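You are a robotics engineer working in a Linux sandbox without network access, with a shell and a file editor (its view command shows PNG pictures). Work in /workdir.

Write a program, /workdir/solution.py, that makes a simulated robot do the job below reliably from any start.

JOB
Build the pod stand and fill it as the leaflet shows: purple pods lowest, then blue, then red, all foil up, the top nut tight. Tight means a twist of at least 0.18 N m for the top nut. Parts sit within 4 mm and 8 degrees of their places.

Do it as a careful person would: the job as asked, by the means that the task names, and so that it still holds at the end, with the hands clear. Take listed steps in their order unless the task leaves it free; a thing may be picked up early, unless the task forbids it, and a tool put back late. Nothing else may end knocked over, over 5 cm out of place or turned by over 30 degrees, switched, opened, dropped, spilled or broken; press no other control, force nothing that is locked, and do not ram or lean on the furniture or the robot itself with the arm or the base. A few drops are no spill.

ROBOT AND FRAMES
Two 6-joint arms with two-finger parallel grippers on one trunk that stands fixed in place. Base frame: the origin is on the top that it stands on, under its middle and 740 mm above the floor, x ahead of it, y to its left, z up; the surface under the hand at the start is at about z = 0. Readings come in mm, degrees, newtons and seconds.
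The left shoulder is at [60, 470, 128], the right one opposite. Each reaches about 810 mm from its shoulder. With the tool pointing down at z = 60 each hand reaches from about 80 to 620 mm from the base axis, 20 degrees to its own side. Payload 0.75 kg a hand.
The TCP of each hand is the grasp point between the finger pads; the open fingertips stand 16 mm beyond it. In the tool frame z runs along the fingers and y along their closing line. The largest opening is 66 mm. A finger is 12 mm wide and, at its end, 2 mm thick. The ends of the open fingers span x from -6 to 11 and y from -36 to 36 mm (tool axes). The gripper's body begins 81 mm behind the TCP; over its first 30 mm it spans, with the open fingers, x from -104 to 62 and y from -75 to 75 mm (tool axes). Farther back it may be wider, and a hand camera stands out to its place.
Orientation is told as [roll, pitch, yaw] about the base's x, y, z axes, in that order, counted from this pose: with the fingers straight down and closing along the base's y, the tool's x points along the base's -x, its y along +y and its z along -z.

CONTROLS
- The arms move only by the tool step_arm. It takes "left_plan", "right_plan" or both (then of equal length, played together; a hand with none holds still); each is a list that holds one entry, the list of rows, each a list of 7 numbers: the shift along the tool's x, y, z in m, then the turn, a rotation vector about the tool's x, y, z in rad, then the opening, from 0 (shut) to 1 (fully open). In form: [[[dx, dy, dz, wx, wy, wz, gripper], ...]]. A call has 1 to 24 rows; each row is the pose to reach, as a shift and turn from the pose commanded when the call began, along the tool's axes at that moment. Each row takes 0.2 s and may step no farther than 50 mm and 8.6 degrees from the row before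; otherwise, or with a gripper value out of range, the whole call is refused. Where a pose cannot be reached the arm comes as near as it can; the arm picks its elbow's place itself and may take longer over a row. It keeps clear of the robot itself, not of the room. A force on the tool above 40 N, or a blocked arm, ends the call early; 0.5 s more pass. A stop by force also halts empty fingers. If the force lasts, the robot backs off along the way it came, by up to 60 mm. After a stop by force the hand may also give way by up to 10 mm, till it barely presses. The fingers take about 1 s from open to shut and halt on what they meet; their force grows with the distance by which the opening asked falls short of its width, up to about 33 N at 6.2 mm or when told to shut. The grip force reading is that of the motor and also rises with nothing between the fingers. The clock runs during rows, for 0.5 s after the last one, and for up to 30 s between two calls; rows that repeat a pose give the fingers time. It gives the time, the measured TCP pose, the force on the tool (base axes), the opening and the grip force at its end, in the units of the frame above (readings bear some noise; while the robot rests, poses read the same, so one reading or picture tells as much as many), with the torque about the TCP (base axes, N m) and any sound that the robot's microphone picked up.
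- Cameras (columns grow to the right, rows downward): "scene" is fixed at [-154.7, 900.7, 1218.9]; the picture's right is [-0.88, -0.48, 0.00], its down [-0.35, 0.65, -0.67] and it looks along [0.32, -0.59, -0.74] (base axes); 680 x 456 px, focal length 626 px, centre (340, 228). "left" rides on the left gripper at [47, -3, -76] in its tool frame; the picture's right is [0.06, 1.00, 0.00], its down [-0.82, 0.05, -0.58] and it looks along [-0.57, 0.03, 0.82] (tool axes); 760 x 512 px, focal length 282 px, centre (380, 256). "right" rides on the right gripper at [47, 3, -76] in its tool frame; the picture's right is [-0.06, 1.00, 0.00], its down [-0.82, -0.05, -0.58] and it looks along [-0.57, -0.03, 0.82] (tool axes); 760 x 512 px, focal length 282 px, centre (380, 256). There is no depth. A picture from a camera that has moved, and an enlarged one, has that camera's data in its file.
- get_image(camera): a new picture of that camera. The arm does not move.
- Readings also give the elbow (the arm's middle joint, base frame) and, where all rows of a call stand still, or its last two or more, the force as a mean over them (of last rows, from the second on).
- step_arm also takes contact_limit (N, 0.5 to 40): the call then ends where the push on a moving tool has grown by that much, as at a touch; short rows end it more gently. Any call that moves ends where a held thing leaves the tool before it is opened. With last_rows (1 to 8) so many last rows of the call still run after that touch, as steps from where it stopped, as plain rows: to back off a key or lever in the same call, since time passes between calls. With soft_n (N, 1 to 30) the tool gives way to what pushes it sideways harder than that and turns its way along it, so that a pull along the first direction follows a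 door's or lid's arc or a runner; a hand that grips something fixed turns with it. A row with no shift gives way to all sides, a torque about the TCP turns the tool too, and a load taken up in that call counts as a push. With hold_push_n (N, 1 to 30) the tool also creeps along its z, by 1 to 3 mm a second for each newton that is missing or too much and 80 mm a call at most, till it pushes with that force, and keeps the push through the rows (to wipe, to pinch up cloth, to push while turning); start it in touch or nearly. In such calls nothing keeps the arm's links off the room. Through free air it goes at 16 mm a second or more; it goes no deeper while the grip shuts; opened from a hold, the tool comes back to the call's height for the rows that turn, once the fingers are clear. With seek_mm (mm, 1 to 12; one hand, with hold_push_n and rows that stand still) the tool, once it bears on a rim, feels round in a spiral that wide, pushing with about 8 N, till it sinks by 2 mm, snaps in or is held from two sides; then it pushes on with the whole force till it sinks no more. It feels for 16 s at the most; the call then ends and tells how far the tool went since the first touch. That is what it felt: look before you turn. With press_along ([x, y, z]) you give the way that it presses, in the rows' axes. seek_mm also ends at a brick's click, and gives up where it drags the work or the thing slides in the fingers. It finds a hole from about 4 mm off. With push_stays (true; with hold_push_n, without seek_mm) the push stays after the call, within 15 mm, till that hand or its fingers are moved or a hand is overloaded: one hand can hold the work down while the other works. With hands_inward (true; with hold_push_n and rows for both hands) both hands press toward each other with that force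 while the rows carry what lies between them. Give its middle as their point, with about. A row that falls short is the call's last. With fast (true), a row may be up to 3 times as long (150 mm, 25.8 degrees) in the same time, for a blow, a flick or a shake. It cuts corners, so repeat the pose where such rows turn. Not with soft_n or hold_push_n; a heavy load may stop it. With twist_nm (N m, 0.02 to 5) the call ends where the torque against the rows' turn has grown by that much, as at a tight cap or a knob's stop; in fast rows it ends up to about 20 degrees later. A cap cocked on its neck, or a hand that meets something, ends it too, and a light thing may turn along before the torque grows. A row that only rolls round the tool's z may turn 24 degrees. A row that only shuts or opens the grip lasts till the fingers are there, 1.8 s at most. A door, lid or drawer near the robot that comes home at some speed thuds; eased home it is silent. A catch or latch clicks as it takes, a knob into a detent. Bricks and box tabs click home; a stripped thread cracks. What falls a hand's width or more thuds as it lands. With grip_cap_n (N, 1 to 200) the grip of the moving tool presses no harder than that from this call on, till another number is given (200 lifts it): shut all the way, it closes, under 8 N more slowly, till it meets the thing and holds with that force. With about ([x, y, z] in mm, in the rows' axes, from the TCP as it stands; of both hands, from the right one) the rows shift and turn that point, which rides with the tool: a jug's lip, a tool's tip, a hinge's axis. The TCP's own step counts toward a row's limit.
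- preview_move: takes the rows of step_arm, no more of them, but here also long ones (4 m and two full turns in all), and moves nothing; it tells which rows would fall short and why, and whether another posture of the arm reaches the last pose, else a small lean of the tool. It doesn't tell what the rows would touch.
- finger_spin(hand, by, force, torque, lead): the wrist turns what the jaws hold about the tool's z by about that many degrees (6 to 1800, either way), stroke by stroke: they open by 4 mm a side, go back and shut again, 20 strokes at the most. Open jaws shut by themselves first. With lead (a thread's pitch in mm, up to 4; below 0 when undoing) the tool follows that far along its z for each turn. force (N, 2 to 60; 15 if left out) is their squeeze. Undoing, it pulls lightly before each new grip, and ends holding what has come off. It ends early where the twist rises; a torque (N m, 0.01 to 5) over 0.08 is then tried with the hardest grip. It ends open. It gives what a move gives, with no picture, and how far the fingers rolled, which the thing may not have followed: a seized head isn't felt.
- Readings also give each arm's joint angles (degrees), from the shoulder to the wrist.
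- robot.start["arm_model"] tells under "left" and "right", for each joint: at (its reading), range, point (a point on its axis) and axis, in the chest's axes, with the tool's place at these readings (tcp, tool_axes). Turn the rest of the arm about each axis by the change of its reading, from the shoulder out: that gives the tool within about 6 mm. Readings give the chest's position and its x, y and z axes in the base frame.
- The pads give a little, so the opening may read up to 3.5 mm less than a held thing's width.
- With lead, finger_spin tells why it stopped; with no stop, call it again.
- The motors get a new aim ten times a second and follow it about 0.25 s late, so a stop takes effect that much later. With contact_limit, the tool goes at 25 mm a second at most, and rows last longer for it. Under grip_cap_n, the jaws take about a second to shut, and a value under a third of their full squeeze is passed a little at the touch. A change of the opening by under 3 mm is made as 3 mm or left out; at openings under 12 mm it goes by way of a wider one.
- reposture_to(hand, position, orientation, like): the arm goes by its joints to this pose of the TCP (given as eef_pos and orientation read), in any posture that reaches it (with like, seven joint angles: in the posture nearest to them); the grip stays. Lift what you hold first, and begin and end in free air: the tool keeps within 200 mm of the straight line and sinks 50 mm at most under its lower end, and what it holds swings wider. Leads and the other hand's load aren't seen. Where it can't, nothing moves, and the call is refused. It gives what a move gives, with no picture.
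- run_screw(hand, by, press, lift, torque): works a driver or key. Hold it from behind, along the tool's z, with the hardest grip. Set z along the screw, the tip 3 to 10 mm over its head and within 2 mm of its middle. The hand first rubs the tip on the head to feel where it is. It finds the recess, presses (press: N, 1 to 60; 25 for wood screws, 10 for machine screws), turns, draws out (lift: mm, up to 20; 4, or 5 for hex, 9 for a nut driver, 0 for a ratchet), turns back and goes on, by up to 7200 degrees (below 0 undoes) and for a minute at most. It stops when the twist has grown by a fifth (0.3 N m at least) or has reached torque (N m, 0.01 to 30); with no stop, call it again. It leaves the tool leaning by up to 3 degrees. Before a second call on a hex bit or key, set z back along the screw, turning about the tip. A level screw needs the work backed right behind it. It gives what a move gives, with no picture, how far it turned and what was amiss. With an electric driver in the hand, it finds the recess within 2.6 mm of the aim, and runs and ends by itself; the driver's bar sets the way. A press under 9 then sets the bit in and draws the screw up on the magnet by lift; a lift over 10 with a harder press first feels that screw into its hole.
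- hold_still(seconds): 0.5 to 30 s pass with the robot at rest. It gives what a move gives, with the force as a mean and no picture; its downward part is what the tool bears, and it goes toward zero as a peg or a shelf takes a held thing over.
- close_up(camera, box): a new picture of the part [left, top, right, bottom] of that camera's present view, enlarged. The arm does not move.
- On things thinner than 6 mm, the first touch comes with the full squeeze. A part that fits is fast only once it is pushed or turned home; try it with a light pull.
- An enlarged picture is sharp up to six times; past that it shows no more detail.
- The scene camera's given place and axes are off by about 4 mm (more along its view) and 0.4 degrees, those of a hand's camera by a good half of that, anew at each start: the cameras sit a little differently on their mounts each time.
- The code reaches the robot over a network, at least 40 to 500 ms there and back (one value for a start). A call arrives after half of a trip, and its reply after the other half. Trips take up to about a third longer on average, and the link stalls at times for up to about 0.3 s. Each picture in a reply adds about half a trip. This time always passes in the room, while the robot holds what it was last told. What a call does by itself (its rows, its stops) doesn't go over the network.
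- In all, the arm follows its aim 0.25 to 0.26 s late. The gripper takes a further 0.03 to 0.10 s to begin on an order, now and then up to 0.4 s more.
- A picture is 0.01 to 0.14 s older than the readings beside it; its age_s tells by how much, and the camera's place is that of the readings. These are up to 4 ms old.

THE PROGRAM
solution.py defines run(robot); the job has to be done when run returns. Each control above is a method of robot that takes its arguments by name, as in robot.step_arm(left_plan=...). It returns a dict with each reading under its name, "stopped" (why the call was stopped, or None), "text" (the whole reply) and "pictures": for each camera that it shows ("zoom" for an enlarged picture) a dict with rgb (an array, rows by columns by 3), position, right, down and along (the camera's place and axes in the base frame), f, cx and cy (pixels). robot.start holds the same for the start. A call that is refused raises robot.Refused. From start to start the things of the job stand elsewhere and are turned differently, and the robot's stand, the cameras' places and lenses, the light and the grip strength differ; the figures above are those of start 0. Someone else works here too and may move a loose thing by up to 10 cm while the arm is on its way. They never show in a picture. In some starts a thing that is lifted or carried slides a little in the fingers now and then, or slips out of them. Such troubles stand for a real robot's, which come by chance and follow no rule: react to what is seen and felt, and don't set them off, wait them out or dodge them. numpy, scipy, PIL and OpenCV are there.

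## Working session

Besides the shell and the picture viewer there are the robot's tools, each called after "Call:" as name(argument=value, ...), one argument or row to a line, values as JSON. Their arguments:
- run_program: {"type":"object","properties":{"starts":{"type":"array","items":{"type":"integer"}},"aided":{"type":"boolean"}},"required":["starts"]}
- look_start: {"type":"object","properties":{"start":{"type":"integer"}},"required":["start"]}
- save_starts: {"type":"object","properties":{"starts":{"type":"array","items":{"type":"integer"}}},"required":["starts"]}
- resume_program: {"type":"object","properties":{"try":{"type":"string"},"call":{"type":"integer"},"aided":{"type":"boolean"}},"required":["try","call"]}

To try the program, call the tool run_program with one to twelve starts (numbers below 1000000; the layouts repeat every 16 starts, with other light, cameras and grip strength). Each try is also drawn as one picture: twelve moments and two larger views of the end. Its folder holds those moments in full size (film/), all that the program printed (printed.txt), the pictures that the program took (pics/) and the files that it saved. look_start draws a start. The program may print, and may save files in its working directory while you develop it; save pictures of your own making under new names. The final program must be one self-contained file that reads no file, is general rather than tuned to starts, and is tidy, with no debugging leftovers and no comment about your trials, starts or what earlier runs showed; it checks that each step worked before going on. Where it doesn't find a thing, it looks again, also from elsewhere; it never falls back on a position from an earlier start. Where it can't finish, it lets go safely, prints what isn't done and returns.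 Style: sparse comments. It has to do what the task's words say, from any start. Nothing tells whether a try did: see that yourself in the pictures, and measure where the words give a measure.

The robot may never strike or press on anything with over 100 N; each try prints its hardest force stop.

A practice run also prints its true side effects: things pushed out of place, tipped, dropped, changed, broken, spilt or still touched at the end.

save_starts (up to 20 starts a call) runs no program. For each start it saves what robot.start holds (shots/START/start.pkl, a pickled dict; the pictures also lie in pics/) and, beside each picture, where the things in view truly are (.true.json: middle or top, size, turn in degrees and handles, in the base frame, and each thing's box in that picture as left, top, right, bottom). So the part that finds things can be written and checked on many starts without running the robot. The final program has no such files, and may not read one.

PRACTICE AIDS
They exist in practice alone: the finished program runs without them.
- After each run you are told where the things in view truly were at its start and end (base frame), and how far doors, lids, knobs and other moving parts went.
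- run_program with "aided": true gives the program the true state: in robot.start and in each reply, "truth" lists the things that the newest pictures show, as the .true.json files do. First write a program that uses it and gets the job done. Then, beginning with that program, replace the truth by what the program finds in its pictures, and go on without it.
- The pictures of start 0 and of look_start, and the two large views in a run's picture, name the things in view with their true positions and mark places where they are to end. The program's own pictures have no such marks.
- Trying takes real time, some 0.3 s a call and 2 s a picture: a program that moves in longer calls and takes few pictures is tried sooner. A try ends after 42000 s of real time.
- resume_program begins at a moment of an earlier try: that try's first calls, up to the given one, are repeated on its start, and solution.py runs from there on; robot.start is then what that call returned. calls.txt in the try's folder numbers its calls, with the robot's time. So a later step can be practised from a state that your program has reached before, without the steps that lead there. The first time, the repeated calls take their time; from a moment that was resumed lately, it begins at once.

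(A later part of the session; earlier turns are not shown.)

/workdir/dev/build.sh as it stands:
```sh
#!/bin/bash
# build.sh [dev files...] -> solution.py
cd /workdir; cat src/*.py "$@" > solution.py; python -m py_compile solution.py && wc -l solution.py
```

```bash
cd /workdir && cat src/50_plan.py src/60_watch.py
```

```text
# ---------------------------------------------------------------- choosing grips

class Grip:
    """The point at this height on a thing's axis is held this far beyond the TCP."""

    def __init__(self, height, beyond, width, spare, force):
        self.height, self.beyond, self.width, self.force = height, beyond, width, force
        self.taking, self.leaving = width + spare, width + 9

    def hand(self, T, heading, tilt):
        return hand_pose(carry(T, self.height * UP), heading, tilt) @ pose((-2, 0, -self.beyond))

    def holds(self, width):
        return -5 < width - self.width < 5.5


GRIPS = {TIER: Grip(8, 13, 32, 11, 200), POST: Grip(33, 4, 28, 16, 200), TOP_POST: Grip(33, 4, 28, 16, 200),
         LID: Grip(10.5, 13, 32, 16, 200), NUT: Grip(17.5, 9, 28, 16, 200),
         **{pod: Grip(26.4, 9, 38, 15, 8) for pod in PODS}}
FALLEN_GRIPS = {POST: Grip(30, 9, 28, 18, 200), TOP_POST: Grip(30, 9, 28, 18, 200), NUT: Grip(16, 11, 28, 18, 200),
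                **{pod: Grip(12, 7, 34, 20, 8) for pod in PODS}}
FINGERTIPS = np.array([(x, y, 16) for x in (-4, 8) for y in (-20, 20)], float)
HEADINGS = np.arange(24) * 15 * DEG
TILTS = np.array([26, 19, 33, 11, 40, 2, 47, -10, -20]) * DEG
LIFT = 55


class Seat:
    """Where a thing is to go, and how far it sinks from the first touch until it is there."""

    def __init__(self, T, depth=0.0):
        self.T, self.depth = T, depth
        self.hover = max(depth + 17, 38)


class Option:
    """A way to take a thing, with the places on the table where it can be left or the angle it can be turned by."""

    def __init__(self, cost, thing, arm, grip, heading, tilt, seats=(), span=0.0):
        self.cost, self.thing, self.arm, self.grip, self.heading, self.tilt = cost, thing, arm, grip, heading, tilt
        self.seats, self.span, self.T = seats, span, thing.T

    def resembles(self, other):
        return (self.arm is other.arm and apart(self.T, other.T) < 15 and abs(self.tilt - other.tilt) < 10 * DEG
                and abs(wrap(self.heading - other.heading)) < 35 * DEG)


def drawn_back(H):
    return raised(H, 28) @ pose((0, 0, -42))


def strain(q):
    """Grows as the arm nears full stretch, a straight wrist or a joint's end."""
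    q = q / DEG
    excess = [38 - q[2], 40 - q[4], (q[4] - 105) / 2, (abs(q[3]) - 40) / 3, (abs(q[5]) - 60) / 6, (q[2] - 140) / 2]
    return (np.maximum(excess, 0) ** 2).sum() / 100 + abs(q[5]) / 150


def regrips(kind, T):
    """Rows of (cost, heading, tilt, pitch): grips on a thing and the turns that bring it towards upright."""
    lean, lie = lean_of(T), lie_of(T)
    if lean < 10 * DEG or kind.radius > 30:
        turns = [(0, yaw_of(T) + h, 0) for h in (HEADINGS[3::6] if kind is TIER else HEADINGS)]
    elif lean > 150 * DEG:
        turns = [(0, h, side * 82 * DEG) for h in HEADINGS for side in (-1, 1)]
    else:
        pitches = [(rest / (8 * DEG), min(lean, 100 * DEG) - rest) for rest in np.arange(0, min(kind.steady, lean), 10 * DEG)]
        turns = [(cost, lie + np.pi * (side < 0), side * pitch) for side in (-1, 1) for cost, pitch in pitches + [(12, 0)]]
    return [(cost + ((tilt + pitch / 2 - 12 * DEG) / (25 * DEG)) ** 2, heading, tilt, pitch)
            for tilt in np.arange(-42, 57, 7) * DEG for cost, heading, pitch in turns if -45 * DEG < tilt + pitch < 60 * DEG]


class Planner(Bench):
    def cheapest(self, options):
        return min((option for option in options if np.isfinite(option.cost)), default=None,
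                   key=lambda option: option.cost + 4 * sum(map(option.resembles, self.tried)))

    def rater(self, arm, thing, width, lift):
        """A function that rates a tool pose for taking or leaving the thing; inf where it cannot be done."""
        clearance = self.room(arm, width, without=[thing], alone=True)

        def rate(H):
            joints = []
            for T in (raised(H, lift), H, drawn_back(H), raised(H, 15)):
                joints.append(arm.joints(T))
                if joints[-1] is None or carry(T, FINGERTIPS)[:, 2].min() < 0:
                    return np.inf
            gap = min(clearance(q) for q in joints)
            return max(map(strain, joints)) + max(0, 10 - gap) ** 2 / 16 if gap > 1.5 else np.inf
        return rate

    def direct_options(self, thing, seats):
        """The ways to take an upright thing that also serve to seat it."""
        kind, grip = thing.kind, GRIPS[thing.kind]
        usable = [k for k in range(24) if kind is not TIER or k % 6 == 3]

        def costs(rate, T, tilt):
            table = np.full(24, np.inf)
            table[usable] = [rate(grip.hand(T, yaw_of(T) + HEADINGS[k], tilt)) for k in usable]
            return table

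        for arm in self.arms if lean_of(thing.T) < 10 * DEG else ():
            take, leave = self.rater(arm, thing, grip.taking, LIFT), self.rater(arm, thing, grip.leaving, seats[0].hover)
            for tilt in TILTS:
                taking = costs(take, thing.T, tilt)
                if np.isinf(taking).all():
                    continue
                leaving = np.min([costs(leave, seat.T, tilt) for seat in seats], 0)
                keyed = np.tile(leaving.reshape(4, 6).min(0), 4)
                leaving = keyed if kind.square else keyed.max() if kind is TOP_POST else leaving.min()
                total = taking + leaving + ((tilt - 24 * DEG) / (12 * DEG)) ** 2 + max(0, -arm.sign * thing.T[1, 3]) / 100
                yield from (Option(total[k], thing, arm, grip, yaw_of(thing.T) + HEADINGS[k], tilt) for k in usable)

    def free_spots(self, arm, thing):
        """A few roomy places on the table, well within the arm's reach and away from the stand."""
        x, y = (a.ravel() for a in np.mgrid[150:541:15, -420:421:15])
        drums = np.vstack([t.drums() for t in self.loose + self.built if t is not thing] + [FIXED])
        gap = (np.hypot(x[:, None] - drums[:, 0], y[:, None] - drums[:, 1]) - drums[:, 2]).min(1) - thing.kind.radius
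        stand, reach = (np.hypot(x - T[0, 3], y - T[1, 3]) for T in (self.built[0].T, arm.shoulder))
        away = np.hypot(x - thing.T[0, 3], y - thing.T[1, 3])
        cost = np.abs(reach - 480) + 0.2 * away + 4 * np.maximum(70 - gap, 0) + 3 * np.maximum(230 - stand, 0)
        cost[(gap < 22) | (stand < 165) | (np.hypot(x, y) < 190) | ((x + thing.kind.radius > 510) & (y < 0))] = np.inf
        spots = []
        while len(spots) < 3 and np.isfinite(cost).any():
            i = cost.argmin()
            spots.append(np.array([x[i], y[i], 0.0]))
            cost[np.hypot(x - x[i], y - y[i]) < 90] = np.inf
        return spots

    def shifting_options(self, thing):
        """The ways to take a thing and leave it at a free place, turned towards upright if it is not."""
        kind, upright = thing.kind, lean_of(thing.T) < 40 * DEG
        grip = GRIPS[kind] if upright else FALLEN_GRIPS.get(kind)
        for arm in self.arms if grip else ():
            take, leave = self.rater(arm, thing, grip.taking, LIFT), self.rater(arm, thing, grip.leaving, 38)
            spots, rated = self.free_spots(arm, thing), {}
            for cost, heading, tilt, pitch in regrips(kind, thing.T) if spots else ():
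                H = grip.hand(thing.T, heading, tilt)
                cost += take(H)
                if np.isinf(cost):
                    continue
                R = rz(yaw_of(thing.T)) if upright and not pitch else turn(-pitch * H[:3, 1]) @ thing.T[:3, :3]
                seats = [Seat(kind.resting(R, spot)) for spot in spots]
                if (tilt, pitch) not in rated:
                    rated[tilt, pitch] = min(leave(turned(seat.T, yaw) @ inverse(thing.T) @ H)
                                             for seat in seats for yaw in HEADINGS[::2])
                yield Option(cost + rated[tilt, pitch], thing, arm, grip, heading, tilt, seats)

    def seating(self, arm, seats):
        """The seat and its turn that suit the thing as it is held and, if it is left lying, its next grip."""
        kind = arm.held.kind
        rate = self.rater(arm, arm.held, arm.grip.leaving, seats[0].hover)

        def cost_of(T):
            cost = rate(T @ inverse(arm.grasp))
            if np.isinf(cost) or lean_of(T) < 40 * DEG or kind not in FALLEN_GRIPS:
                return cost
            return cost + min(extra + rate(FALLEN_GRIPS[kind].hand(T, heading, tilt))
                              for extra, heading, tilt, _ in regrips(kind, T))

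        keyed = seats[0].depth and (kind.square or kind is TOP_POST)
        cost, i, yaw = min((cost_of(turned(seat.T, yaw)), i, yaw)
                           for i, seat in enumerate(seats) for yaw in (HEADINGS[::6] if keyed else HEADINGS))
        if np.isinf(cost):
            raise Trouble(f"the {kind.name} cannot be seated as it is held")
        return Seat(turned(seats[i].T, yaw), seats[i].depth)

    def strokes(self, nut):
        """The ways to turn the nut; the longer, the cheaper."""
        grip = GRIPS[NUT]
        for arm in self.arms:
            rate = self.rater(arm, nut, grip.taking, 12)
            for tilt in TILTS[TILTS > 15 * DEG]:
                costs = np.tile([rate(grip.hand(nut.T, heading, tilt)) for heading in HEADINGS], 2)
                yield from (Option(costs[k:k + n + 1].max() - n, nut, arm, grip, (k + n) * 15 * DEG, tilt, span=n * 15 * DEG)
                            for k in range(24) for n in range(3, 8))

    def viewpoints(self, point, arms):
        """Arms and joint positions that show a point from different sides, the easiest first."""
        rows, chosen = [], []
        for arm in arms:
            clearance = self.room(arm, OPEN, floor=60, alone=True)
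            for heading in HEADINGS:
                for tilt in np.array([-20, 0, 20, 40]) * DEG:
                    q = arm.joints(hand_pose(point, heading, tilt) @ pose((-5, 0, -115)))
                    if q is not None and clearance(q) > 15:
                        rows.append((strain(q) + ((tilt - 12 * DEG) / (30 * DEG)) ** 2, heading, arm, q))
        for cost, heading, arm, q in sorted(rows, key=lambda row: row[0]):
            if cost < 12 and all(abs(wrap(heading - other)) > 55 * DEG for other, _, _ in chosen):
                chosen.append((heading, arm, q))
        return [(arm, q) for _, arm, q in chosen[:4]]

    def lookouts(self, point):
        """Arms and joint positions that show the whole table between them, those near a point first."""
        rows = []
        for arm in self.arms:
            clearance = self.room(arm, OPEN, alone=True)
            for x, y, z, heading, tilt in LOOKOUTS:
                options = (lookout(arm, x, y, z + dz, heading, tilt) for dz in (0, 50, 100))
                q = next((q for q in options if q is not None and clearance(q) > 20), None)
                if q is not None:
                    rows.append((arm.sign * point[1] < 0, np.hypot(x - point[0], -arm.sign * y - point[1]), arm, q))
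        return [row[2:] for row in sorted(rows, key=lambda row: row[:2])]


# ---------------------------------------------------------------- keeping track

STEPS = [TIER] + [PODS[0]] * 4 + [POST, TIER] + [PODS[1]] * 4 + [POST, TIER] + [PODS[2]] * 4 + [TOP_POST, LID, NUT]
CUP_FLOOR = 4.0
THREAD = 7.3  # the nut slides down the stud until it is this high above the lid


class Watcher(Planner):
    def parts(self, *kinds):
        return [thing for thing in self.built if thing.kind in kinds]

    def steps_left(self):
        left = list(STEPS)
        for thing in self.built[1:]:
            left.remove(thing.kind)
        return left

    def seats_for(self, kind):
        if kind in PODS:
            cups = [self.parts(TIER)[PODS.index(kind)].T @ pose(cup + CUP_FLOOR * UP) for cup in CUPS]
            return [Seat(T, TIER.height - CUP_FLOOR) for T in cups if all(apart(T, pod.T) > 15 for pod in self.parts(kind))]
        if kind in (LID, NUT):
            post = self.parts(TOP_POST)[0].T
            return [Seat(raised(post, 44), 29) if kind is LID else Seat(raised(post, 61 + THREAD), 12 - THREAD)]
        peg = self.parts(BASE, POST)[-1]
        foot = peg.kind.height - 30
        return [Seat(raised(peg.T, foot), 30) if kind is TIER else Seat(raised(peg.T, foot + 14), 16)]

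    def uppermost(self):
        """The top tier with its peg and all that is on it."""
        tiers = self.parts(TIER)
        return [thing for thing in self.built if not tiers or thing.T[2, 3] > tiers[-1].T[2, 3] - 44.5]

    def top(self):
        return np.r_[self.built[0].T[:2, 3], max(thing.T[2, 3] + thing.kind.drums[0, 3] for thing in self.built)]

    def strays(self):
        """Loose things that lie on the stand."""
        return [thing for thing in self.loose
                if apart(thing.T, self.built[0].T) < 85 and carry(thing.T, thing.kind.core)[2] > thing.kind.core[2] + 9]

    def missing(self, kind):
        return sum(thing.kind is kind for thing in self.loose + self.built) < kind.count

    def around(self, arm, without=None):
        """Outlines of all that may hide a thing from this arm's camera."""
        things = outlines(thing for thing in self.loose + self.built if thing is not without)
        return things + [(arm.held.kind.shape, arm.load())] if arm.held else things

    def scan(self, arm):
        view = arm.look()
        cover = outlines(self.built + [thing for thing in self.loose if not thing.stands()])
        self.take_in(view, view.find(3, cover + ([(arm.held.kind.shape, arm.load())] if arm.held else [])))
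        return view

    def scan_from(self, arm, q):
        self.park(self.other(arm))
        arm.opening = OPEN
        self.go(arm, q)
        return self.scan(arm)

    def sight(self, view, thing):
        """Measures a loose thing closely; False if it is not there."""
        if thing.stands():
            prior = spread((6, 6, 1), np.array([0.4, 0.4, 6]) * DEG)
        else:
            prior = spread((5, 5, 5 if thing in self.strays() else 2), 8 * DEG)
        fit = view.fit_well(thing.kind, thing.T, prior, 4, self.around(view.arm, thing), 3 if thing.stands() else 15)
        if fit.good < thing.kind.fair or fit.seen < 0.3:
            return False
        thing.T, thing.size = fit.T, fit.size
        if thing.stands():
            thing.T = level(fit.T)
        return True

    def sight_held(self, view):
        """Measures how a thing sits in the fingers; False if it is not seen there."""
        arm, kind = view.arm, view.arm.held.kind
        guess, closing = arm.load(), arm.tool()[:3, 1]
        axes = np.c_[unit(np.cross(closing, guess[:3, 2])), closing, guess[:3, 2]]
        near, far = (spread((3 * k, 1.5, 3 * k), np.array([1.5, 4, 4 if kind.square else 0.01]) * k * DEG, axes) for k in (1, 3))
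        fit = view.fit_near_or_far(kind, guess, near, far, 5, outlines(self.built))
        if fit.good > kind.fair:
            arm.grasp = inverse(arm.tool()) @ fit.T
        return fit.good > kind.fair

    def outline_of_stand(self):
        frame = level(self.built[0].T, self.top()[2])
        return Assembly([(shape, inverse(frame) @ T) for shape, T in outlines(self.uppermost())]), frame

    def move_stand(self, change):
        for thing in self.built:
            thing.T = change @ thing.T

    def sight_stand(self, view):
        """Follows the stand by its upper parts; returns how the view shows it moved, None if it is not there."""
        stand, frame = self.outline_of_stand()
        cover = outlines(self.strays()) + ([(view.arm.held.kind.shape, view.arm.load())] if view.arm.held else [])
        fit = view.fit_well(stand, frame, spread((2, 2, 1), np.array([0.25, 0.25, 2]) * DEG), 3, cover, 4)
        if fit.size < (90 if fit.good > 0.7 else 200):
            return np.eye(4)
        if fit.good < 0.33:
            return None
        flat = level(fit.T, frame[2, 3])
        self.move_stand(flat @ inverse(frame))
        view.T = flat @ inverse(fit.T) @ view.T
        return fit.T @ inverse(frame)

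    def find_stand(self, view):
        """Looks for the stand within a hand's width of where it was."""
        stand, frame = self.outline_of_stand()
        prior = spread((15, 15, 1), np.array([0.25, 0.25, 15]) * DEG)
        fits = [view.fit(stand, nudged(frame, (x, y, 0), UP * yaw * DEG), prior, 10) for yaw in (0, 30, -30)
                for x in range(-100, 101, 25) for y in range(-100, 101, 25) if np.hypot(x, y) < 115]
        fit = max(fits, key=lambda fit: fit.good * min(fit.size, 600))
        if fit.good > 0.45 and fit.size > 300:
            self.move_stand(level(fit.T, frame[2, 3]) @ inverse(frame))
            return self.sight_stand(view)

    def judge(self, view, thing, T):
        """Whether a thing is at this pose (None if the view cannot tell), and the pose that it is seen in."""
        kind = thing.kind
        near, far = (spread((1.5 * k, 1.5 * k, 2 + 2 * k), np.array([3, 3, 4 if kind.square else 0.01]) * k * DEG) for k in (1, 3))
        fit = view.fit_near_or_far(kind, T, near, far, 4, self.around(view.arm, thing))
        aside, height, lean = (6.5, 4.5, 9) if kind in PODS else (4.0, 3.0, 5)
        there = apart(fit.T, T) < aside and abs(fit.T[2, 3] - T[2, 3]) < height and lean_of(fit.T) < lean * DEG
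        return bool(there and fit.good > kind.fair) if fit.seen > 0.45 else None, fit.T

    def adopt(self, view, thing):
        """Adds a thing to the stand if it is the next one and is seen in its seat."""
        if thing not in self.strays() or thing.kind is not self.steps_left()[0]:
            return False
        seat = min(self.seats_for(thing.kind), key=lambda seat: apart(seat.T, thing.T))
        there, seen = self.judge(view, thing, matched(thing.kind, seat.T, thing.T))
        if there:
            thing.T = standing(*seat.T[:3, 3], yaw_of(seen))
            self.loose.remove(thing)
            self.built.append(thing)
        return bool(there)

    def exposed(self):
        """The parts of the stand that nothing covers."""
        tiers, lids = self.parts(TIER), self.parts(LID)
        return [thing for thing in self.built[1:] if thing.T[2, 3] > (lids or tiers)[-1].T[2, 3] - 1]

    def inspect(self):
        """Makes sure where the stand is, and takes the parts that have left their seats off its list."""
        doubts, found = dict.fromkeys(self.exposed(), 0), False
        for arm, q in self.viewpoints(self.top(), [arm for arm in self.arms if not arm.held]):
            view = self.scan_from(arm, q)
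            if self.sight_stand(view) is None and self.find_stand(view) is None:
                continue
            found = True
            for thing in list(doubts):
                there, _ = self.judge(view, thing, thing.T)
                if there:
                    del doubts[thing]
                elif there is not None:
                    doubts[thing] += 1
            for thing in self.strays():
                self.adopt(view, thing)
            if not doubts:
                break
        if not found:
            raise Trouble("the stand was not found")
        for thing in [thing for thing in doubts if doubts[thing] > 1]:
            for gone in [t for t in self.built if t is thing or (thing.kind not in PODS and t.T[2, 3] > thing.T[2, 3])]:
                self.built.remove(gone)
                self.forget(gone)

    def search(self, kind):
        """Looks for a thing, first around the place where it was last seen and then all over the table."""
        point = np.r_[self.last_seen.get(kind, (340, 0))[:2], 15]
        places = self.viewpoints(point, self.arms)[:3] + self.lookouts(point)
        if self.built and np.hypot(*(point - self.top())[:2]) < 130:
            places = self.viewpoints(self.top(), self.arms)[:2] + places
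        for arm, q in places:
            view = self.scan_from(arm, q)
            if self.missing(kind) and (fit := view.find_fallen(kind, self.loose + self.built, self.built)):
                self.loose.append(Thing(kind, fit.T, fit.size))
            if not self.missing(kind):
                return
        raise Trouble(f"a {kind.name} was not found")
```

```bash
cd /workdir && cat src/70_handle.py src/80_job.py; cat dev/hook.py dev/s.sh dev/l.sh dev/seg.sh
```

```text
# ---------------------------------------------------------------- handling

class Handler(Watcher):
    def take(self, option):
        """Picks a thing up, unless a close look calls for a new plan; tells whether it did."""
        thing, arm, grip = option.thing, option.arm, option.grip
        kind, before = thing.kind, thing.T
        self.tried.append(option)
        view = self.scan_from(arm, arm.joints(drawn_back(grip.hand(before, option.heading, option.tilt))))
        if thing not in self.loose or thing.kind is not kind or self.adopt(view, thing):
            return False
        if not self.sight(view, thing):
            self.forget(thing)
            return False
        if 10 * DEG < lean_of(before) < 150 * DEG and kind.radius < 30:
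            swing = wrap(lie_of(thing.T) - lie_of(before))
        else:
            swing = wrap(yaw_of(thing.T) - yaw_of(before), QUARTER) * (kind.square and lean_of(before) < QUARTER)
        H = grip.hand(thing.T, option.heading + swing, option.tilt)
        changed = apart(before, thing.T) > 12 or abs(lean_of(thing.T) - lean_of(before)) > 12 * DEG or abs(swing) > 12 * DEG
        if changed or np.isinf(self.rater(arm, thing, grip.taking, LIFT)(H)):
            self.tried.remove(option)
            return False
        arm.opening = grip.taking
        arm.glide(raised(H, 15))
        if not self.sight(arm.look(), thing):
            self.forget(thing)
            raise Trouble(f"the {kind.name} is no longer there")
        H = grip.hand(thing.T, option.heading + swing, option.tilt)
        arm.settle(raised(H, 15), 1.5, 2)
        arm.glide(H, 6.0)
        if arm.tool()[2, 3] > H[2, 3] + 7:
            raise Trouble("the fingers have met something")
        arm.settle(H, 0.9, 4)
        arm.set_fingers(0, grip.force)
        if not grip.holds(arm.width):
            raise Trouble(f"the fingers missed the {kind.name}")
        self.loose.remove(thing)
        arm.held, arm.grip, arm.grasp, arm.attempts = thing, grip, inverse(arm.tool()) @ thing.T, 0
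        arm.grasp[1, 3] -= carry(arm.grasp, grip.height * UP)[1]
        arm.glide(raised(H, LIFT), 14.0)
        return True

    def hover(self, arm, seats):
        """Brings the held thing over the seat that suits it best."""
        self.park(self.other(arm))
        seat = self.seating(arm, seats)
        self.go(arm, arm.joints(raised(seat.T, seat.hover) @ inverse(arm.grasp)), 28.0)
        return seat

    def release(self, arm):
        thing, H = arm.held, arm.tool()
        thing.T = arm.load()
        if lean_of(thing.T) < thing.kind.steady + 3 * DEG and thing.T[2, 3] < 12:
            thing.T = level(thing.T)
        self.loose.append(thing)
        arm.held = None
        arm.set_fingers(arm.grip.leaving)
        self.withdraw(arm, H)
        return thing

    def withdraw(self, arm, H):
        arm.glide(raised(H, 18), 12.0)
        arm.glide(drawn_back(H), 16.0)
        arm.set_fingers(OPEN)

    def put_down(self, arm, seats=()):
        """Sets the held thing down on a free place on the table."""
        kind = arm.held.kind
        if not seats:
            R = np.eye(3) if -arm.grasp[2, 2] > np.cos(60 * DEG) else arm.load()[:3, :3]
            seats = [Seat(kind.resting(R, spot)) for spot in self.free_spots(arm, arm.held)]
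        if not seats:
            raise Trouble("there is no free place on the table")
        seat = self.hover(arm, seats)
        seen = self.sight_held(self.scan(arm))
        others = np.vstack([thing.drums() for thing in self.loose + self.built])
        if arm.width < 5 or gap_to_drums(moved_balls(seat.T, thing_balls(kind)), others) < 5:
            raise Trouble(f"the {kind.name} cannot be set down here")
        back = inverse(arm.grasp)
        arm.glide(raised(seat.T, 7) @ back, 8.0)
        if seen:
            arm.glide(raised(seat.T, -2) @ back, 2.5, touching=True)
        self.release(arm)

    def shift(self, thing):
        """Sets a thing upright or at a better place; if it cannot be reached, a neighbour of it."""
        near = sorted((t for t in self.loose if apart(t.T, thing.T) < 130), key=lambda t: apart(t.T, thing.T))
        option = next(filter(None, (self.cheapest(self.shifting_options(t)) for t in near)), None)
        if option is None:
            raise Trouble(f"the {thing.kind.name} cannot be reached")
        if self.take(option):
            self.put_down(option.arm, option.seats)

    def free(self, arm):
        """Lifts a hand clear after a step has gone wrong, and notes whether it has lost what it held."""
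        if arm.held:
            arm.set_fingers(0, arm.grip.force)
            if arm.width < 5:
                arm.held.T = arm.load()
                self.forget(arm.held)
                arm.held = None
        elif arm.opening < 5:
            arm.set_fingers(max(arm.width + 10, 20))
        clearance = self.room(arm, load=arm.held and (arm.held.kind, arm.grasp), floor=28)
        for _ in range(5):
            H = arm.tool()
            path = arm.line(raised(H, 16)) or arm.line(H @ pose((0, 0, -16)))
            if clearance(arm.q) > 12 or path is None:
                break
            arm.follow(path, 8.0, touching=True)

    def show_socket(self, arm):
        """Lets the other hand see how the square socket under the top post is turned."""
        viewer, s = self.other(arm), arm.sign
        tilt = min(np.arccos(-arm.grasp[2, 2]) + 15 * DEG, 52 * DEG)
        rooms = self.room(arm, load=(TOP_POST, arm.grasp), alone=True), self.room(viewer, OPEN, alone=True)
        for x in (205, 165, 450, 490):
            goals = (arm.joints(hand_pose((x, 90 * s, 300), (x / 12 - 89) * s * DEG, tilt)),
                     viewer.joints(hand_pose((x, -75 * s, 160), 88 * s * DEG, 45 * DEG)))
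            if all(q is not None and clearance(q) > 15 for q, clearance in zip(goals, rooms)):
                break
        else:
            raise Trouble("there is no room to look at the top post's socket")
        self.go(arm, goals[0], 28.0)
        viewer.opening = OPEN
        self.go(viewer, goals[1])
        self.sight_held(arm.look())
        T = arm.load()
        view = viewer.look(T[:3, 3], 5)
        fingers = [(finger_shape(arm.width), arm.tool())]
        body = view.fit_well(TOP_POST, T, spread(3, 1.5 * DEG), 5, fingers)
        fit = view.fit_any_yaw(SOCKET, body.T, spread(1, np.array([1, 1, 12]) * DEG, T[:3, :3]), 1.5, fingers)
        if fit.good < 0.75:
            raise Trouble("the top post's socket was not seen")
        arm.grasp = arm.grasp @ standing(0, 0, 0, yaw_of(inverse(T) @ fit.T))

    def line_up(self, arm):
        """Brings the held thing over its seat and measures both; returns the seat as this arm finds it."""
        kind = arm.held.kind
        for _ in range(3):
            seat = self.hover(arm, self.seats_for(kind))
            view = arm.look()
            if not self.sight_held(view):
                raise Trouble(f"the {kind.name} is not in the hand as it should be")
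            change = self.sight_stand(view)
            if change is None:
                raise Trouble("the stand is not where it was")
            seat.T = change @ seat.T
            off = difference(arm.load(), raised(seat.T, seat.hover))
            if np.linalg.norm(off[:3]) < 9 and np.linalg.norm(off[3:]) < 8 * DEG:
                return seat
        raise Trouble(f"the {kind.name} does not stay as it is held")

    def rub(self, arm, T, radius, twist, sink):
        """Circles and twists the held thing a little about the pose T while it is pressed down by sink mm."""
        stations = []
        for k in range(1, 19):
            a, size = k * 36 * DEG, min(k, 18 - k, 3) / 3
            shift = np.r_[size * radius * np.cos(a), size * radius * np.sin(a), -sink * min(0.3 + k / 16, 1)]
            stations.append(arm.joints(nudged(T, shift, UP * size * twist * np.sin(1.5 * a)) @ inverse(arm.grasp)))
        arm.lead(stations, touching=True)

    def lower(self, arm, seat):
        """Feels the held thing into its seat."""
        kind, back, entry = arm.held.kind, inverse(arm.grasp), raised(seat.T, seat.depth)
        entered = max(seat.depth - 4.5, 3)

        def height():
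            return arm.load()[2, 3] - seat.T[2, 3]

        arm.glide(raised(entry, 5) @ back, 8.0)
        arm.settle(raised(entry, 3.5) @ back, 0.8, 4)
        if kind in PODS:
            arm.glide(raised(entry, -8) @ back, 3.0, touching=True)
        for radius, twist in ((1.5, 2), (2.5, 3), (4, 5)):
            if height() > entered:
                self.rub(arm, entry, radius, twist * DEG, 7)
        if height() > entered + 0.5:
            raise Trouble(f"the {kind.name} does not enter its seat")
        arm.glide(raised(seat.T, -1 if kind in PODS else -3) @ back, 5.0, touching=True)
        for radius, sink in ((1, 5), (1.5, 9)):
            if height() > (2.5 if kind in PODS else 1.8):
                self.rub(arm, seat.T, radius, 1.5 * DEG, sink)
        if height() > 4:
            raise Trouble(f"the {kind.name} does not go home")
        if kind in PODS and self.sight_held(arm.look()) and (height() > 5 or lean_of(arm.load()) > 11 * DEG):
            raise Trouble(f"the {kind.name} has caught on the rim of its cup")

    def insert(self, arm):
        """Puts the held thing in its place and looks whether it sits there and has left the pods in theirs."""
        arm.attempts += 1
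        if arm.held.kind is TOP_POST:
            self.show_socket(arm)
        self.lower(arm, self.line_up(arm))
        thing = self.release(arm)
        view = arm.look()
        if self.sight_stand(view) is None or not self.adopt(view, thing):
            raise Trouble(f"the {thing.kind.name} does not sit right")
        if any(self.judge(view, pod, pod.T)[0] is False for pod in self.exposed() if pod.kind in PODS and pod is not thing):
            raise Trouble("a pod may have left its cup")


# ---------------------------------------------------------------- the job

PITCH = 1.25
SNUG, TIGHT = 0.15, (0.33, 0.26, 0.2)  # twists in N m that end a stroke
UNWIND = (21 * DEG, -7 * DEG)  # turns that centre the square pegs in their play once the nut is tight


class Builder(Handler):
    tight = False

    def sight_nut(self, arm):
        """Measures the nut on its stud; returns its height above the lid."""
        nut, lid = self.parts(NUT)[0], self.parts(LID)[0]
        view = arm.look()
        if self.sight_stand(view) is None:
            raise Trouble("the stand is not where it was")
        fit = view.fit_well(NUT, nut.T, spread((1, 1, 2), (DEG, DEG, 1e-4)), 3, tries=4)
        if fit.good < NUT.fair or apart(fit.T, lid.T) > 4:
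            raise Trouble("the nut is not seen on its stud")
        nut.T[2, 3] = fit.T[2, 3]
        return nut.T[2, 3] - lid.T[2, 3] - LID.height

    def stroke(self, way, first, angle, step, torque, afterwards=()):
        """Grips the nut at the first heading and turns it clockwise; tells whether the twist stopped it."""
        arm, nut = way.arm, way.thing

        def heading():
            return first + wrap(np.arctan2(-arm.tool()[0, 1], arm.tool()[1, 1]) - first)

        def arc(end, step, sink=0.0):
            headings = np.linspace(heading(), end, min(2 + int(abs(end - heading()) / step), 24))[1:]
            return [arm.joints(way.grip.hand(raised(nut.T, -sink), h, way.tilt)) for h in headings]

        arm.lead(arc(first, 6 * DEG))
        arm.settle(way.grip.hand(nut.T, first, way.tilt), 0.9, 3)
        arm.set_fingers(0)
        if not way.grip.holds(arm.width):
            raise Trouble("the fingers missed the nut")
        try:
            arm.lead(arc(first - angle, step, 2.0), touching=True, twist_nm=torque)
            stopped = False
        except Interrupted as stop:
            if "torque" not in str(stop):
                raise
            stopped = True
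        for angle in afterwards if stopped else ():
            arm.lead(arc(heading() + angle, step, 1.0), touching=True)
        arm.set_fingers(way.grip.taking)
        return stopped

    def tighten(self):
        """Runs the nut down stroke by stroke and tightens it."""
        way = self.cheapest(self.strokes(self.parts(NUT)[0]))
        if way is None:
            raise Trouble("the nut cannot be reached")
        self.tried.append(way)
        arm, nut, middle = way.arm, way.thing, way.heading - way.span / 2
        self.park(self.other(arm))
        arm.opening = OPEN
        self.go(arm, arm.joints(drawn_back(way.grip.hand(nut.T, middle, way.tilt))))
        self.sight_nut(arm)
        arm.opening = way.grip.taking
        for height in (15, 0):
            arm.glide(raised(way.grip.hand(nut.T, middle, way.tilt), height), 10.0)
        for _ in range(int(1.5 * THREAD / PITCH * 2 * np.pi / way.span)):
            stopped = self.stroke(way, way.heading, way.span, 5 * DEG, SNUG)
            if self.sight_nut(arm) < 1.5 and stopped:
                break
        else:
            raise Trouble("the nut does not run down")
        angle = min(way.span, 60 * DEG)
        if not any(self.stroke(way, middle + angle / 2, angle, 2.5 * DEG, torque, UNWIND) for torque in TIGHT):
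            raise Trouble("the nut does not come tight")
        self.withdraw(arm, arm.tool())
        if self.sight_nut(arm) > 1.5:
            raise Trouble("the nut is not down on the lid")
        self.tight = True

    def hemmed_in(self):
        """A thing that can be taken now but not beside the finished stand, if there is one."""
        for thing in [thing for thing in self.loose if apart(thing.T, self.built[0].T) < 200]:
            self.built.append(Thing(BASE, raised(self.built[0].T, 190)))
            reachable = any(option.cost < 14 for option in self.shifting_options(thing))
            self.built.pop()
            if not reachable and self.cheapest(self.shifting_options(thing)):
                return thing

    def fetch(self, kind):
        """Picks up a thing of this kind, or does what has to be done before that."""
        strays = self.strays()
        obstacle = next((thing for thing in strays if thing.kind is not kind), None) or (kind is TIER and self.hemmed_in())
        if obstacle:
            return self.shift(obstacle)
        things, seats = strays or [thing for thing in self.loose if thing.kind is kind], self.seats_for(kind)
        option = self.cheapest(option for thing in things for option in self.direct_options(thing, seats))
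        if option is None:
            return self.shift(things[0])
        if kind is LID:  # it will hide the stand from the hand that holds it
            for arm, q in self.viewpoints(self.top(), [option.arm])[:1]:
                if self.sight_stand(self.scan_from(arm, q)) is None:
                    raise Trouble("the stand is not where it was")
        self.take(option)

    def begin(self):
        if not self.loose:
            self.survey()
        if self.missing(BASE):
            self.search(BASE)
        self.built = [thing for thing in self.loose if thing.kind is BASE][-1:]
        self.loose = [thing for thing in self.loose if thing.kind is not BASE]

    def advance(self):
        """Does the next thing that there is to do."""
        arm = next((arm for arm in self.arms if arm.held), None)
        left = self.steps_left()
        if not self.built:
            self.begin()
        elif not left:
            self.tighten()
        elif arm and arm.held.kind is left[0] and arm.attempts < 3:
            self.insert(arm)
        elif arm:
            self.put_down(arm)
        elif self.missing(left[0]):
            self.search(left[0])
        else:
            self.fetch(left[0])

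    def recover(self):
        for arm in self.arms:
            self.free(arm)
        if self.built:
            self.inspect()

    def build(self):
        trouble, most, moves, failures = None, 0, 0, 0
        while not self.tight:
            if len(self.built) > most:
                most, moves, failures, self.tried = len(self.built), 0, 0, []
            if moves > 30 or failures > 8:
                raise trouble or Trouble("the work does not get on")
            moves += 1
            try:
                if trouble:
                    self.recover()
                trouble = None
                self.advance()
            except Trouble as new:
                trouble, failures = new, failures + 1
                print(f"Trying again: {trouble}.")

    def leave(self):
        """Sets down whatever is still held and takes both hands away."""
        for arm in self.arms:
            for _ in range(3):
                try:
                    self.free(arm)
                    if arm.held:
                        self.put_down(arm)
                    self.park(arm)
                    break
                except Trouble as trouble:
                    print(f"The {arm.side} hand is not clear yet: {trouble}.")


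def run(robot):
    builder = Builder(robot)
    try:
        builder.build()
        print("The stand is built and filled, and its nut is tight.")
    except Trouble as trouble:
        left = [f"place a {kind.name}" for kind in builder.steps_left()] + ["tighten the nut"]
        print(f"Stopped: {trouble}. Not done: {', '.join(left)}.")
    builder.leave()


# ======== dev hooks
import os, pickle, time, traceback, inspect as _insp
np.set_printoptions(suppress=True, precision=1, linewidth=220)
LOGF = open('log.txt', 'w'); BENCH = []; DRAW = [True]
def log(*a): print(*a, file=LOGF, flush=True)
def mmdeg(d): return np.r_[d[:3], np.degrees(d[3:])]
def callers(n=2, m=5):
    import sys
    f = sys._getframe(n); out = []
    while f and len(out) < m:
        if f.f_code.co_name not in ('g', '<lambda>', '<genexpr>', '<listcomp>', 'fit_near_or_far'): out.append(f.f_code.co_name)
        f = f.f_back
    return out
def draw_fit(v, f, others, col):
    if 'im' not in v.cache: v.cache['im'] = np.ascontiguousarray(v.rgb[..., ::-1])
    r = f.kind.shape.outline(carry(inverse(f.T), v.T[:3, 3])); P = carry(f.T, r[:, :3]); P = P[v.shows(P, others)]
    for p in v.project(P)[0] - .5: cv2.circle(v.cache['im'], (int(p[0] * 16), int(p[1] * 16)), 10, col, -1, cv2.LINE_AA, 4)
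    cv2.imwrite(f'ov_{v.n:04d}.jpg', v.cache['im'])
def wrapfit(_fit): return lambda self, kind, guess, prior, within, others=(), *a, **kw: fit(_fit, self, kind, guess, prior, within, others, *a, **kw)
def fit(_fit, self, kind, guess, prior, within, others=(), *a, **kw):
    f = _fit(self, kind, guess, prior, within, others, *a, **kw); st = callers()
    if 'find' not in st:
        log(f'    fit#{self.n} {st[0]} {getattr(kind, "name", "stand")} good {f.good:.2f} seen {f.seen:.2f} size {f.size:.0f} d', mmdeg(difference(f.T, guess)))
        if DRAW[0]: draw_fit(self, f, others, (0, 255, 255) if hasattr(kind, 'name') else (255, 255, 0))
    return f
View.fit_well = wrapfit(View.fit_well); View.fit_any_yaw = wrapfit(View.fit_any_yaw)
_look = Arm.look
def look(self, *a, **k):
    v = _look(self, *a, **k); v.n = self.robot.n; b = BENCH[0]
    pickle.dump(dict(png=cv2.imencode('.png', v.rgb)[1], n=v.n, side=self.side, q=v.q, f=v.f, centre=v.centre, T=v.T, white=v.white, width=self.width, tool=self.tool(), errors=self.errors, truth=self.robot.truth,
        held=self.held and self.held.kind.name, grasp=self.grasp, caller=callers(), loose=[(t.kind.name, t.T, t.size) for t in b.loose], built=[(t.kind.name, t.T, t.size) for t in b.built]), open('views.pkl', 'ab'))
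    return v
Arm.look = look
class Spy:
    def __init__(s, r): s.r = r; s.n = 0; s.start = r.start; s.Refused = r.Refused; s.truth = None; s.t = 0
    def __getattr__(s, name):
        def call(**k):
            try: r = getattr(s.r, name)(**k)
            except s.Refused as e: s.n += 1; log(f'    !#{s.n} {name} REFUSED {e}'); raise
            s.n += 1; s.truth = r.get('truth'); s.t = r.get('time_s', s.t)
            extra = [l for l in r['text'].split('\n') if l and not l.startswith(('time_s', 'left_', 'right_', 'chest', 'left joints', 'right joints', 'truth'))]
            if name not in ('get_image', 'close_up') and (extra or r['stopped']): log(f'    !#{s.n} {name}', r['stopped'], extra, callers(2, 6))
            return r
        return call
def traced(cls, name, show=None, before=None):
    f = getattr(cls, name)
    def g(self, *a, **k):
        if before: log(f' >#{self.robot.n} {name}', before(self, *a, **k))
        try: r = f(self, *a, **k)
        except Exception as e: log(f'  #{self.robot.n} {name} raised {type(e).__name__}: {e}'); raise
        if show: log(f'  #{self.robot.n} {name}', show(self, r, *a, **k))
        return r
    setattr(cls, name, g)
def armstate(a): return f'w {a.width} gf {a.reading("grasp_force")} F {a.reading("force")} M {np.round(a.reading("moment") * 100)}'
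def tname(t): return f'{t.kind.name} {t.T[:3, 3]} lean {lean_of(t.T) / DEG:.0f}'
traced(Arm, 'settle', lambda s, r, T, *a, **k: mmdeg(difference(s.tool(), T)))
traced(Arm, 'set_fingers', lambda s, r, *a, **k: armstate(s))
_glide = Arm.glide
def glide(self, T, *a, **k):
    try: _glide(self, T, *a, **k)
    finally:
        if k.get('touching'): log(f'  #{self.robot.n} touch', mmdeg(difference(self.tool(), T)), armstate(self))
Arm.glide = glide
traced(Builder, 'rub', lambda s, r, arm, T, rad, *a: f'r {rad} {mmdeg(difference(arm.tool() @ arm.grasp, T))} ' + armstate(arm))
traced(Builder, 'take', lambda s, r, o: f'{r} w {o.arm.width} q {o.arm.q / DEG}', lambda s, o: f'{tname(o.thing)} {o.arm.side} tilt {o.tilt / DEG:.0f} heading {wrap(o.heading) / DEG:.0f} cost {o.cost:.1f}')
traced(Builder, 'stroke', lambda s, r, way, first, angle, step, torque, *a: f'{angle / DEG:.0f} tq {torque} stopped {r}')
traced(Builder, 'sight_nut', lambda s, r, *a: f'{r:.2f}')
traced(Builder, 'strokes', None, lambda s, *a: '')
traced(Builder, 'search', None, lambda s, k: k.name)
traced(Builder, 'inspect', lambda s, r: f'built {len(s.built)}', lambda s: '')
traced(Builder, 'shift', None, lambda s, t: tname(t))
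traced(Builder, 'put_down', None, lambda s, arm, *a: arm.held.kind.name)
traced(Builder, 'forget', None, lambda s, t: tname(t) + str(callers(3, 3)))
traced(Builder, 'find_stand', lambda s, r, v: r is not None)
traced(Builder, 'survey', lambda s, r: f'{len(s.loose)} things; missing {[k.name for k in KINDS if s.missing(k)]} surplus {[k.name for k in KINDS if sum(t.kind is k for t in s.loose) > k.count]}\n' + '\n'.join(f'  {a.side} {np.r_[a.errors[:6] / DEG, a.errors[6:9]]}' for a in s.arms))
_ff = View.find_fallen
def ff(self, kind, *a):
    f = _ff(self, kind, *a); log(f'    fallen#{self.n} {kind.name}', f and (f.T[:3, 3], round(lean_of(f.T) / DEG), round(f.good, 2), round(f.seen, 2)))
    if f: draw_fit(self, f, (), (0, 0, 255))
    return f
View.find_fallen = ff
def snapshot(b):
    th = lambda t: t and (t.kind.name, t.T.copy(), t.size)
    return dict(arms=[dict(errors=a.errors, extra=a.friction.extra.copy(), mount=a.mount, white=a.white, aim=a.aim, opening=a.opening, held=th(a.held), grasp=a.grasp, q=a.q, grip=a.grip, attempts=a.attempts, reply={k: v for k, v in a.reply.items() if k != 'pictures'}) for a in b.arms],
                loose=[th(t) for t in b.loose], built=[th(t) for t in b.built], last={k.name: v for k, v in b.last_seen.items()})
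def plain(s):
    for d in s['arms']: d['grip'] = d['grip'] and dict(d['grip'].__dict__)
    return s
def restore(b, s):
    K = {k.name: k for k in KINDS}; th = lambda t: t and Thing(K[t[0]], t[1], t[2])
    for a, d in zip(b.arms, s['arms']):
        a.note(d['reply']); a.errors, a.friction.extra, a.mount, a.white, a.aim, a.opening, a.held, a.grasp, a.q = d['errors'], d['extra'], d['mount'], d['white'], d['aim'], d['opening'], th(d['held']), d['grasp'], d['q']
        if d.get('grip'): a.grip = Grip(0, 0, 0, 0, 0); a.grip.__dict__.update(d['grip']); a.attempts = d['attempts']
    b.loose, b.built = [th(t) for t in s['loose']], [th(t) for t in s['built']]; b.last_seen = {K[k]: v for k, v in s.get('last', {}).items()}
_adv = Builder.advance
def advance(self):
    held = next((a for a in self.arms if a.held), None)
    log(f'== #{self.robot.n} t {self.robot.t} cpu {time.process_time():.0f} built {len(self.built)} loose {len(self.loose)}', held.held.kind.name + ' held' if held else '')
    pickle.dump((self.robot.n, 'advance', plain(snapshot(self))), open('states.pkl', 'ab'))
    try: return _adv(self)
    except Trouble as e: log(f'TROUBLE #{self.robot.n} {e}'); raise
Builder.advance = advance
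RESUME = None
_run = run
def main(b): return _build(b)
_build = Builder.build
Builder.build = lambda b: main(b)
_init = Builder.__init__
def init(b, spy):
    _init(b, spy); BENCH.append(b)
    if RESUME:
        with open(f'/workdir/runs/{RESUME[0]}/states.pkl', 'rb') as f:
            while True:
                n, name, s = pickle.load(f)
                if n == RESUME[1]: break
        restore(b, s); spy.n = n
Builder.__init__ = init
def run(robot):
    spy = Spy(robot)
    if RESUME: spy.start = pickle.load(open(f'/workdir/runs/{RESUME[0]}/start.pkl', 'rb'))
    pickle.dump(dict(spy.start), open('start.pkl', 'wb'))
    try: _run(spy)
    except Exception as e: log(traceback.format_exc()); print('CRASHED', len(BENCH[0].built), type(e).__name__, e)
    log(f'END #{spy.n} t {spy.t} cpu {time.process_time():.0f}')
#!/bin/bash
# s.sh N : summary of the last N runs
for d in $(ls -d /workdir/runs/*/ | tail -${1:-1}); do echo "--- $(basename $d)"; grep -h 'DROP\|TROUBLE\|survey\|^END\|search\|>#.* shift\|forget\|Error\|REFUSED\|!#\|take False' $d/log.txt | grep -v 'torque grew' | sed 's/  */ /g; s/\[ /[/g' | cut -c1-${W:-170} | head -${H:-25}; done
#!/bin/bash
# l.sh [run dir or n-th from last] : compact log
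d=$1; [ -z "$d" ] && d=$(ls -d /workdir/runs/*/ | tail -1) || d=/workdir/runs/$1/
grep -v '^  File\|^    [a-z~]*[ .(~^]\|settle' $d/log.txt | sed 's/  */ /g; s/\[ /[/g' | cut -c1-${W:-150}
seg () 
{ 
    W=${W:-160} dev/l.sh $1 | awk -v a=$2 -v b=$3 '{ if (match($0,/#[0-9]+/)) {n=substr($0,RSTART+1,RLENGTH-1)+0} if (n>=a && n<=b) print }' | uniq
}
```

```bash
cd /workdir && dev/build.sh dev/hook.py dev/drop.py
```

```text
2049 solution.py
```

Call:
run_program(
  starts=[12,6,9],
)

```text
start 12: the program ran to its end; ended at 1483 s after 593 calls; force stops 0; side effects: none; picture: runs/034_start12/film.png
truly, at the start (base frame, mm): pod tier middle [234.0, 207.0, 7.0], turned -9.0 degrees; ristretto coffee pod middle [490.0, -13.0, 14.0], turned -31.0 degrees; ristretto coffee pod middle [385.0, -447.0, 14.0], turned -97.0 degrees; ristretto coffee pod middle [509.0, -130.0, 14.0], turned 30.0 degrees; ristretto coffee pod middle [355.0, -252.0, 14.0], turned -174.0 degrees; post middle [489.0, -203.0, 37.0], turned 22.0 degrees; pod tier middle [244.0, 436.0, 7.0], turned -149.0 degrees; lungo coffee pod middle [150.0, -321.0, 14.0], turned -11.0 degrees; lungo coffee pod middle [399.0, -320.0, 14.0], turned 41.0 degrees; lungo coffee pod middle [344.0, -171.0, 14.0], turned -47.0 degrees; lungo coffee pod middle [516.0, -406.0, 14.0], turned 117.0 degrees; post middle [418.0, 180.0, 37.0], turned 8.0 degrees; pod tier middle [543.0, 211.0, 7.0], turned -66.0 degrees; decaf coffee pod middle [525.0, 56.0, 14.0], turned 131.0 degrees; decaf coffee pod middle [267.0, -357.0, 14.0], turned -159.0 degrees; decaf coffee pod middle [162.0, -246.0, 14.0], turned -15.0 degrees
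truly, at the end (base frame, mm): pod tier middle [345.0, 20.0, 23.0], turned 2.0 degrees; ristretto coffee pod middle [393.0, 22.0, 34.0], turned -52.0 degrees; ristretto coffee pod middle [347.0, -29.0, 34.0], turned 74.0 degrees; ristretto coffee pod middle [297.0, 18.0, 34.0], turned -15.0 degrees; ristretto coffee pod middle [343.0, 67.0, 34.0], turned -170.0 degrees; post middle [489.0, -203.0, 37.0], turned 22.0 degrees; pod tier middle [244.0, 436.0, 7.0], turned -149.0 degrees; lungo coffee pod middle [150.0, -321.0, 14.0], turned -11.0 degrees; lungo coffee pod middle [399.0, -320.0, 14.0], turned 41.0 degrees; lungo coffee pod middle [344.0, -171.0, 14.0], turned -47.0 degrees; lungo coffee pod middle [516.0, -406.0, 14.0], turned 117.0 degrees; post middle [390.0, -49.0, 44.0], turned -3.0 degrees; pod tier middle [395.0, -63.0, 50.0], turned -136.0 degrees; decaf coffee pod middle [536.0, 161.0, 14.0], turned 141.0 degrees; decaf coffee pod middle [267.0, -357.0, 14.0], turned -159.0 degrees; decaf coffee pod middle [162.0, -246.0, 14.0], turned -15.0 degrees
Stopped: the purple pod cannot be reached. Not done: place a purple pod, place a post, place a tier, place a blue pod, place a blue pod, place a blue pod, place a blue pod, place a post, place a tier, place a red pod, place a red pod, place a red pod, place a red pod, place a top post, place a lid, place a nut, tighten the nut.

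start 6: the program ran to its end; ended at 1690 s after 902 calls; force stops 0; side effects: none; picture: runs/034_start6/film.png
truly, at the start (base frame, mm): pod tier middle [362.0, 221.0, 7.0], turned -11.0 degrees; ristretto coffee pod middle [340.0, -343.0, 14.0], turned -1.0 degrees; ristretto coffee pod middle [220.0, -86.0, 14.0], turned 32.0 degrees; ristretto coffee pod middle [472.0, -281.0, 14.0], turned -149.0 degrees; ristretto coffee pod middle [352.0, -158.0, 14.0], turned -125.0 degrees; post middle [510.0, 24.0, 37.0], turned 100.0 degrees; pod tier middle [294.0, 412.0, 7.0], turned 87.0 degrees; lungo coffee pod middle [276.0, -177.0, 14.0], turned -139.0 degrees; lungo coffee pod middle [345.0, -487.0, 14.0], turned -170.0 degrees; lungo coffee pod middle [280.0, -334.0, 14.0], turned -175.0 degrees; lungo coffee pod middle [477.0, -378.0, 14.0], turned -159.0 degrees; post middle [525.0, -151.0, 37.0], turned 21.0 degrees; pod tier middle [562.0, 190.0, 7.0], turned 87.0 degrees; decaf coffee pod middle [456.0, -34.0, 14.0], turned -2.0 degrees; decaf coffee pod middle [94.0, -265.0, 14.0], turned 154.0 degrees; decaf coffee pod middle [400.0, -356.0, 14.0], turned 104.0 degrees
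truly, at the end (base frame, mm): pod tier middle [345.0, 20.0, 23.0], turned 0.0 degrees; ristretto coffee pod middle [393.0, 20.0, 34.0], turned 76.0 degrees; ristretto coffee pod middle [345.0, -29.0, 34.0], turned -12.0 degrees; ristretto coffee pod middle [297.0, 20.0, 34.0], turned -48.0 degrees; ristretto coffee pod middle [346.0, 68.0, 34.0], turned -138.0 degrees; post middle [345.0, 20.0, 125.0], turned 90.0 degrees; pod tier middle [345.0, 20.0, 139.0], turned 90.0 degrees; lungo coffee pod middle [346.0, -29.0, 92.0], turned -93.0 degrees; lungo coffee pod middle [345.0, 68.0, 92.0], turned -124.0 degrees; lungo coffee pod middle [394.0, 21.0, 92.0], turned 157.0 degrees; lungo coffee pod middle [298.0, 19.0, 92.0], turned -69.0 degrees; post middle [345.0, 20.0, 67.0], turned 0.0 degrees; pod tier middle [345.0, 20.0, 81.0], turned 90.0 degrees; decaf coffee pod middle [301.0, -151.0, 14.0], turned -16.0 degrees; decaf coffee pod middle [297.0, 21.0, 150.0], turned 49.0 degrees; decaf coffee pod middle [346.0, -27.0, 150.0], turned 105.0 degrees
Stopped: the red pod cannot be reached. Not done: place a red pod, place a red pod, place a top post, place a lid, place a nut, tighten the nut.

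start 9: the program ran to its end; ended at 1694 s after 786 calls; force stops 0; side effects: none; picture: runs/034_start9/film.png
truly, at the start (base frame, mm): pod tier middle [284.0, 164.0, 7.0], turned -24.0 degrees; ristretto coffee pod middle [405.0, -138.0, 14.0], turned 87.0 degrees; ristretto coffee pod middle [492.0, -236.0, 14.0], turned 165.0 degrees; ristretto coffee pod middle [299.0, -521.0, 14.0], turned -134.0 degrees; ristretto coffee pod middle [303.0, -432.0, 14.0], turned 105.0 degrees; post middle [478.0, -80.0, 37.0], turned -112.0 degrees; pod tier middle [260.0, 392.0, 7.0], turned -55.0 degrees; lungo coffee pod middle [221.0, -471.0, 14.0], turned 157.0 degrees; lungo coffee pod middle [346.0, -204.0, 14.0], turned -49.0 degrees; lungo coffee pod middle [425.0, -241.0, 14.0], turned -10.0 degrees; lungo coffee pod middle [110.0, -136.0, 14.0], turned -160.0 degrees; post middle [563.0, -59.0, 37.0], turned 56.0 degrees; pod tier middle [539.0, 163.0, 7.0], turned -3.0 degrees; decaf coffee pod middle [152.0, -75.0, 14.0], turned 86.0 degrees; decaf coffee pod middle [414.0, -338.0, 14.0], turned -52.0 degrees; decaf coffee pod middle [460.0, -435.0, 14.0], turned 150.0 degrees
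truly, at the end (base frame, mm): pod tier middle [345.0, -30.0, 23.0], turned 0.0 degrees; ristretto coffee pod middle [345.0, 17.0, 34.0], turned 94.0 degrees; ristretto coffee pod middle [297.0, -31.0, 34.0], turned -177.0 degrees; ristretto coffee pod middle [393.0, -29.0, 34.0], turned -27.0 degrees; ristretto coffee pod middle [346.0, -78.0, 34.0], turned 108.0 degrees; post middle [345.0, -30.0, 125.0], turned 92.0 degrees; pod tier middle [346.0, -30.0, 139.0], turned -178.0 degrees; lungo coffee pod middle [393.0, -28.0, 92.0], turned -33.0 degrees; lungo coffee pod middle [344.0, 17.0, 92.0], turned -78.0 degrees; lungo coffee pod middle [347.0, -79.0, 92.0], turned -122.0 degrees; lungo coffee pod middle [297.0, -32.0, 92.0], turned 125.0 degrees; post middle [345.0, -30.0, 67.0], turned 91.0 degrees; pod tier middle [345.0, -30.0, 81.0], turned -88.0 degrees; decaf coffee pod middle [299.0, -32.0, 150.0], turned 28.0 degrees; decaf coffee pod middle [461.0, -222.0, 17.0], turned 3.0 degrees; decaf coffee pod middle [375.0, -133.0, 17.0], turned -61.0 degrees
Stopped: the red pod cannot be reached. Not done: place a red pod, place a red pod, place a top post, place a lid, place a nut, tighten the nut.
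```

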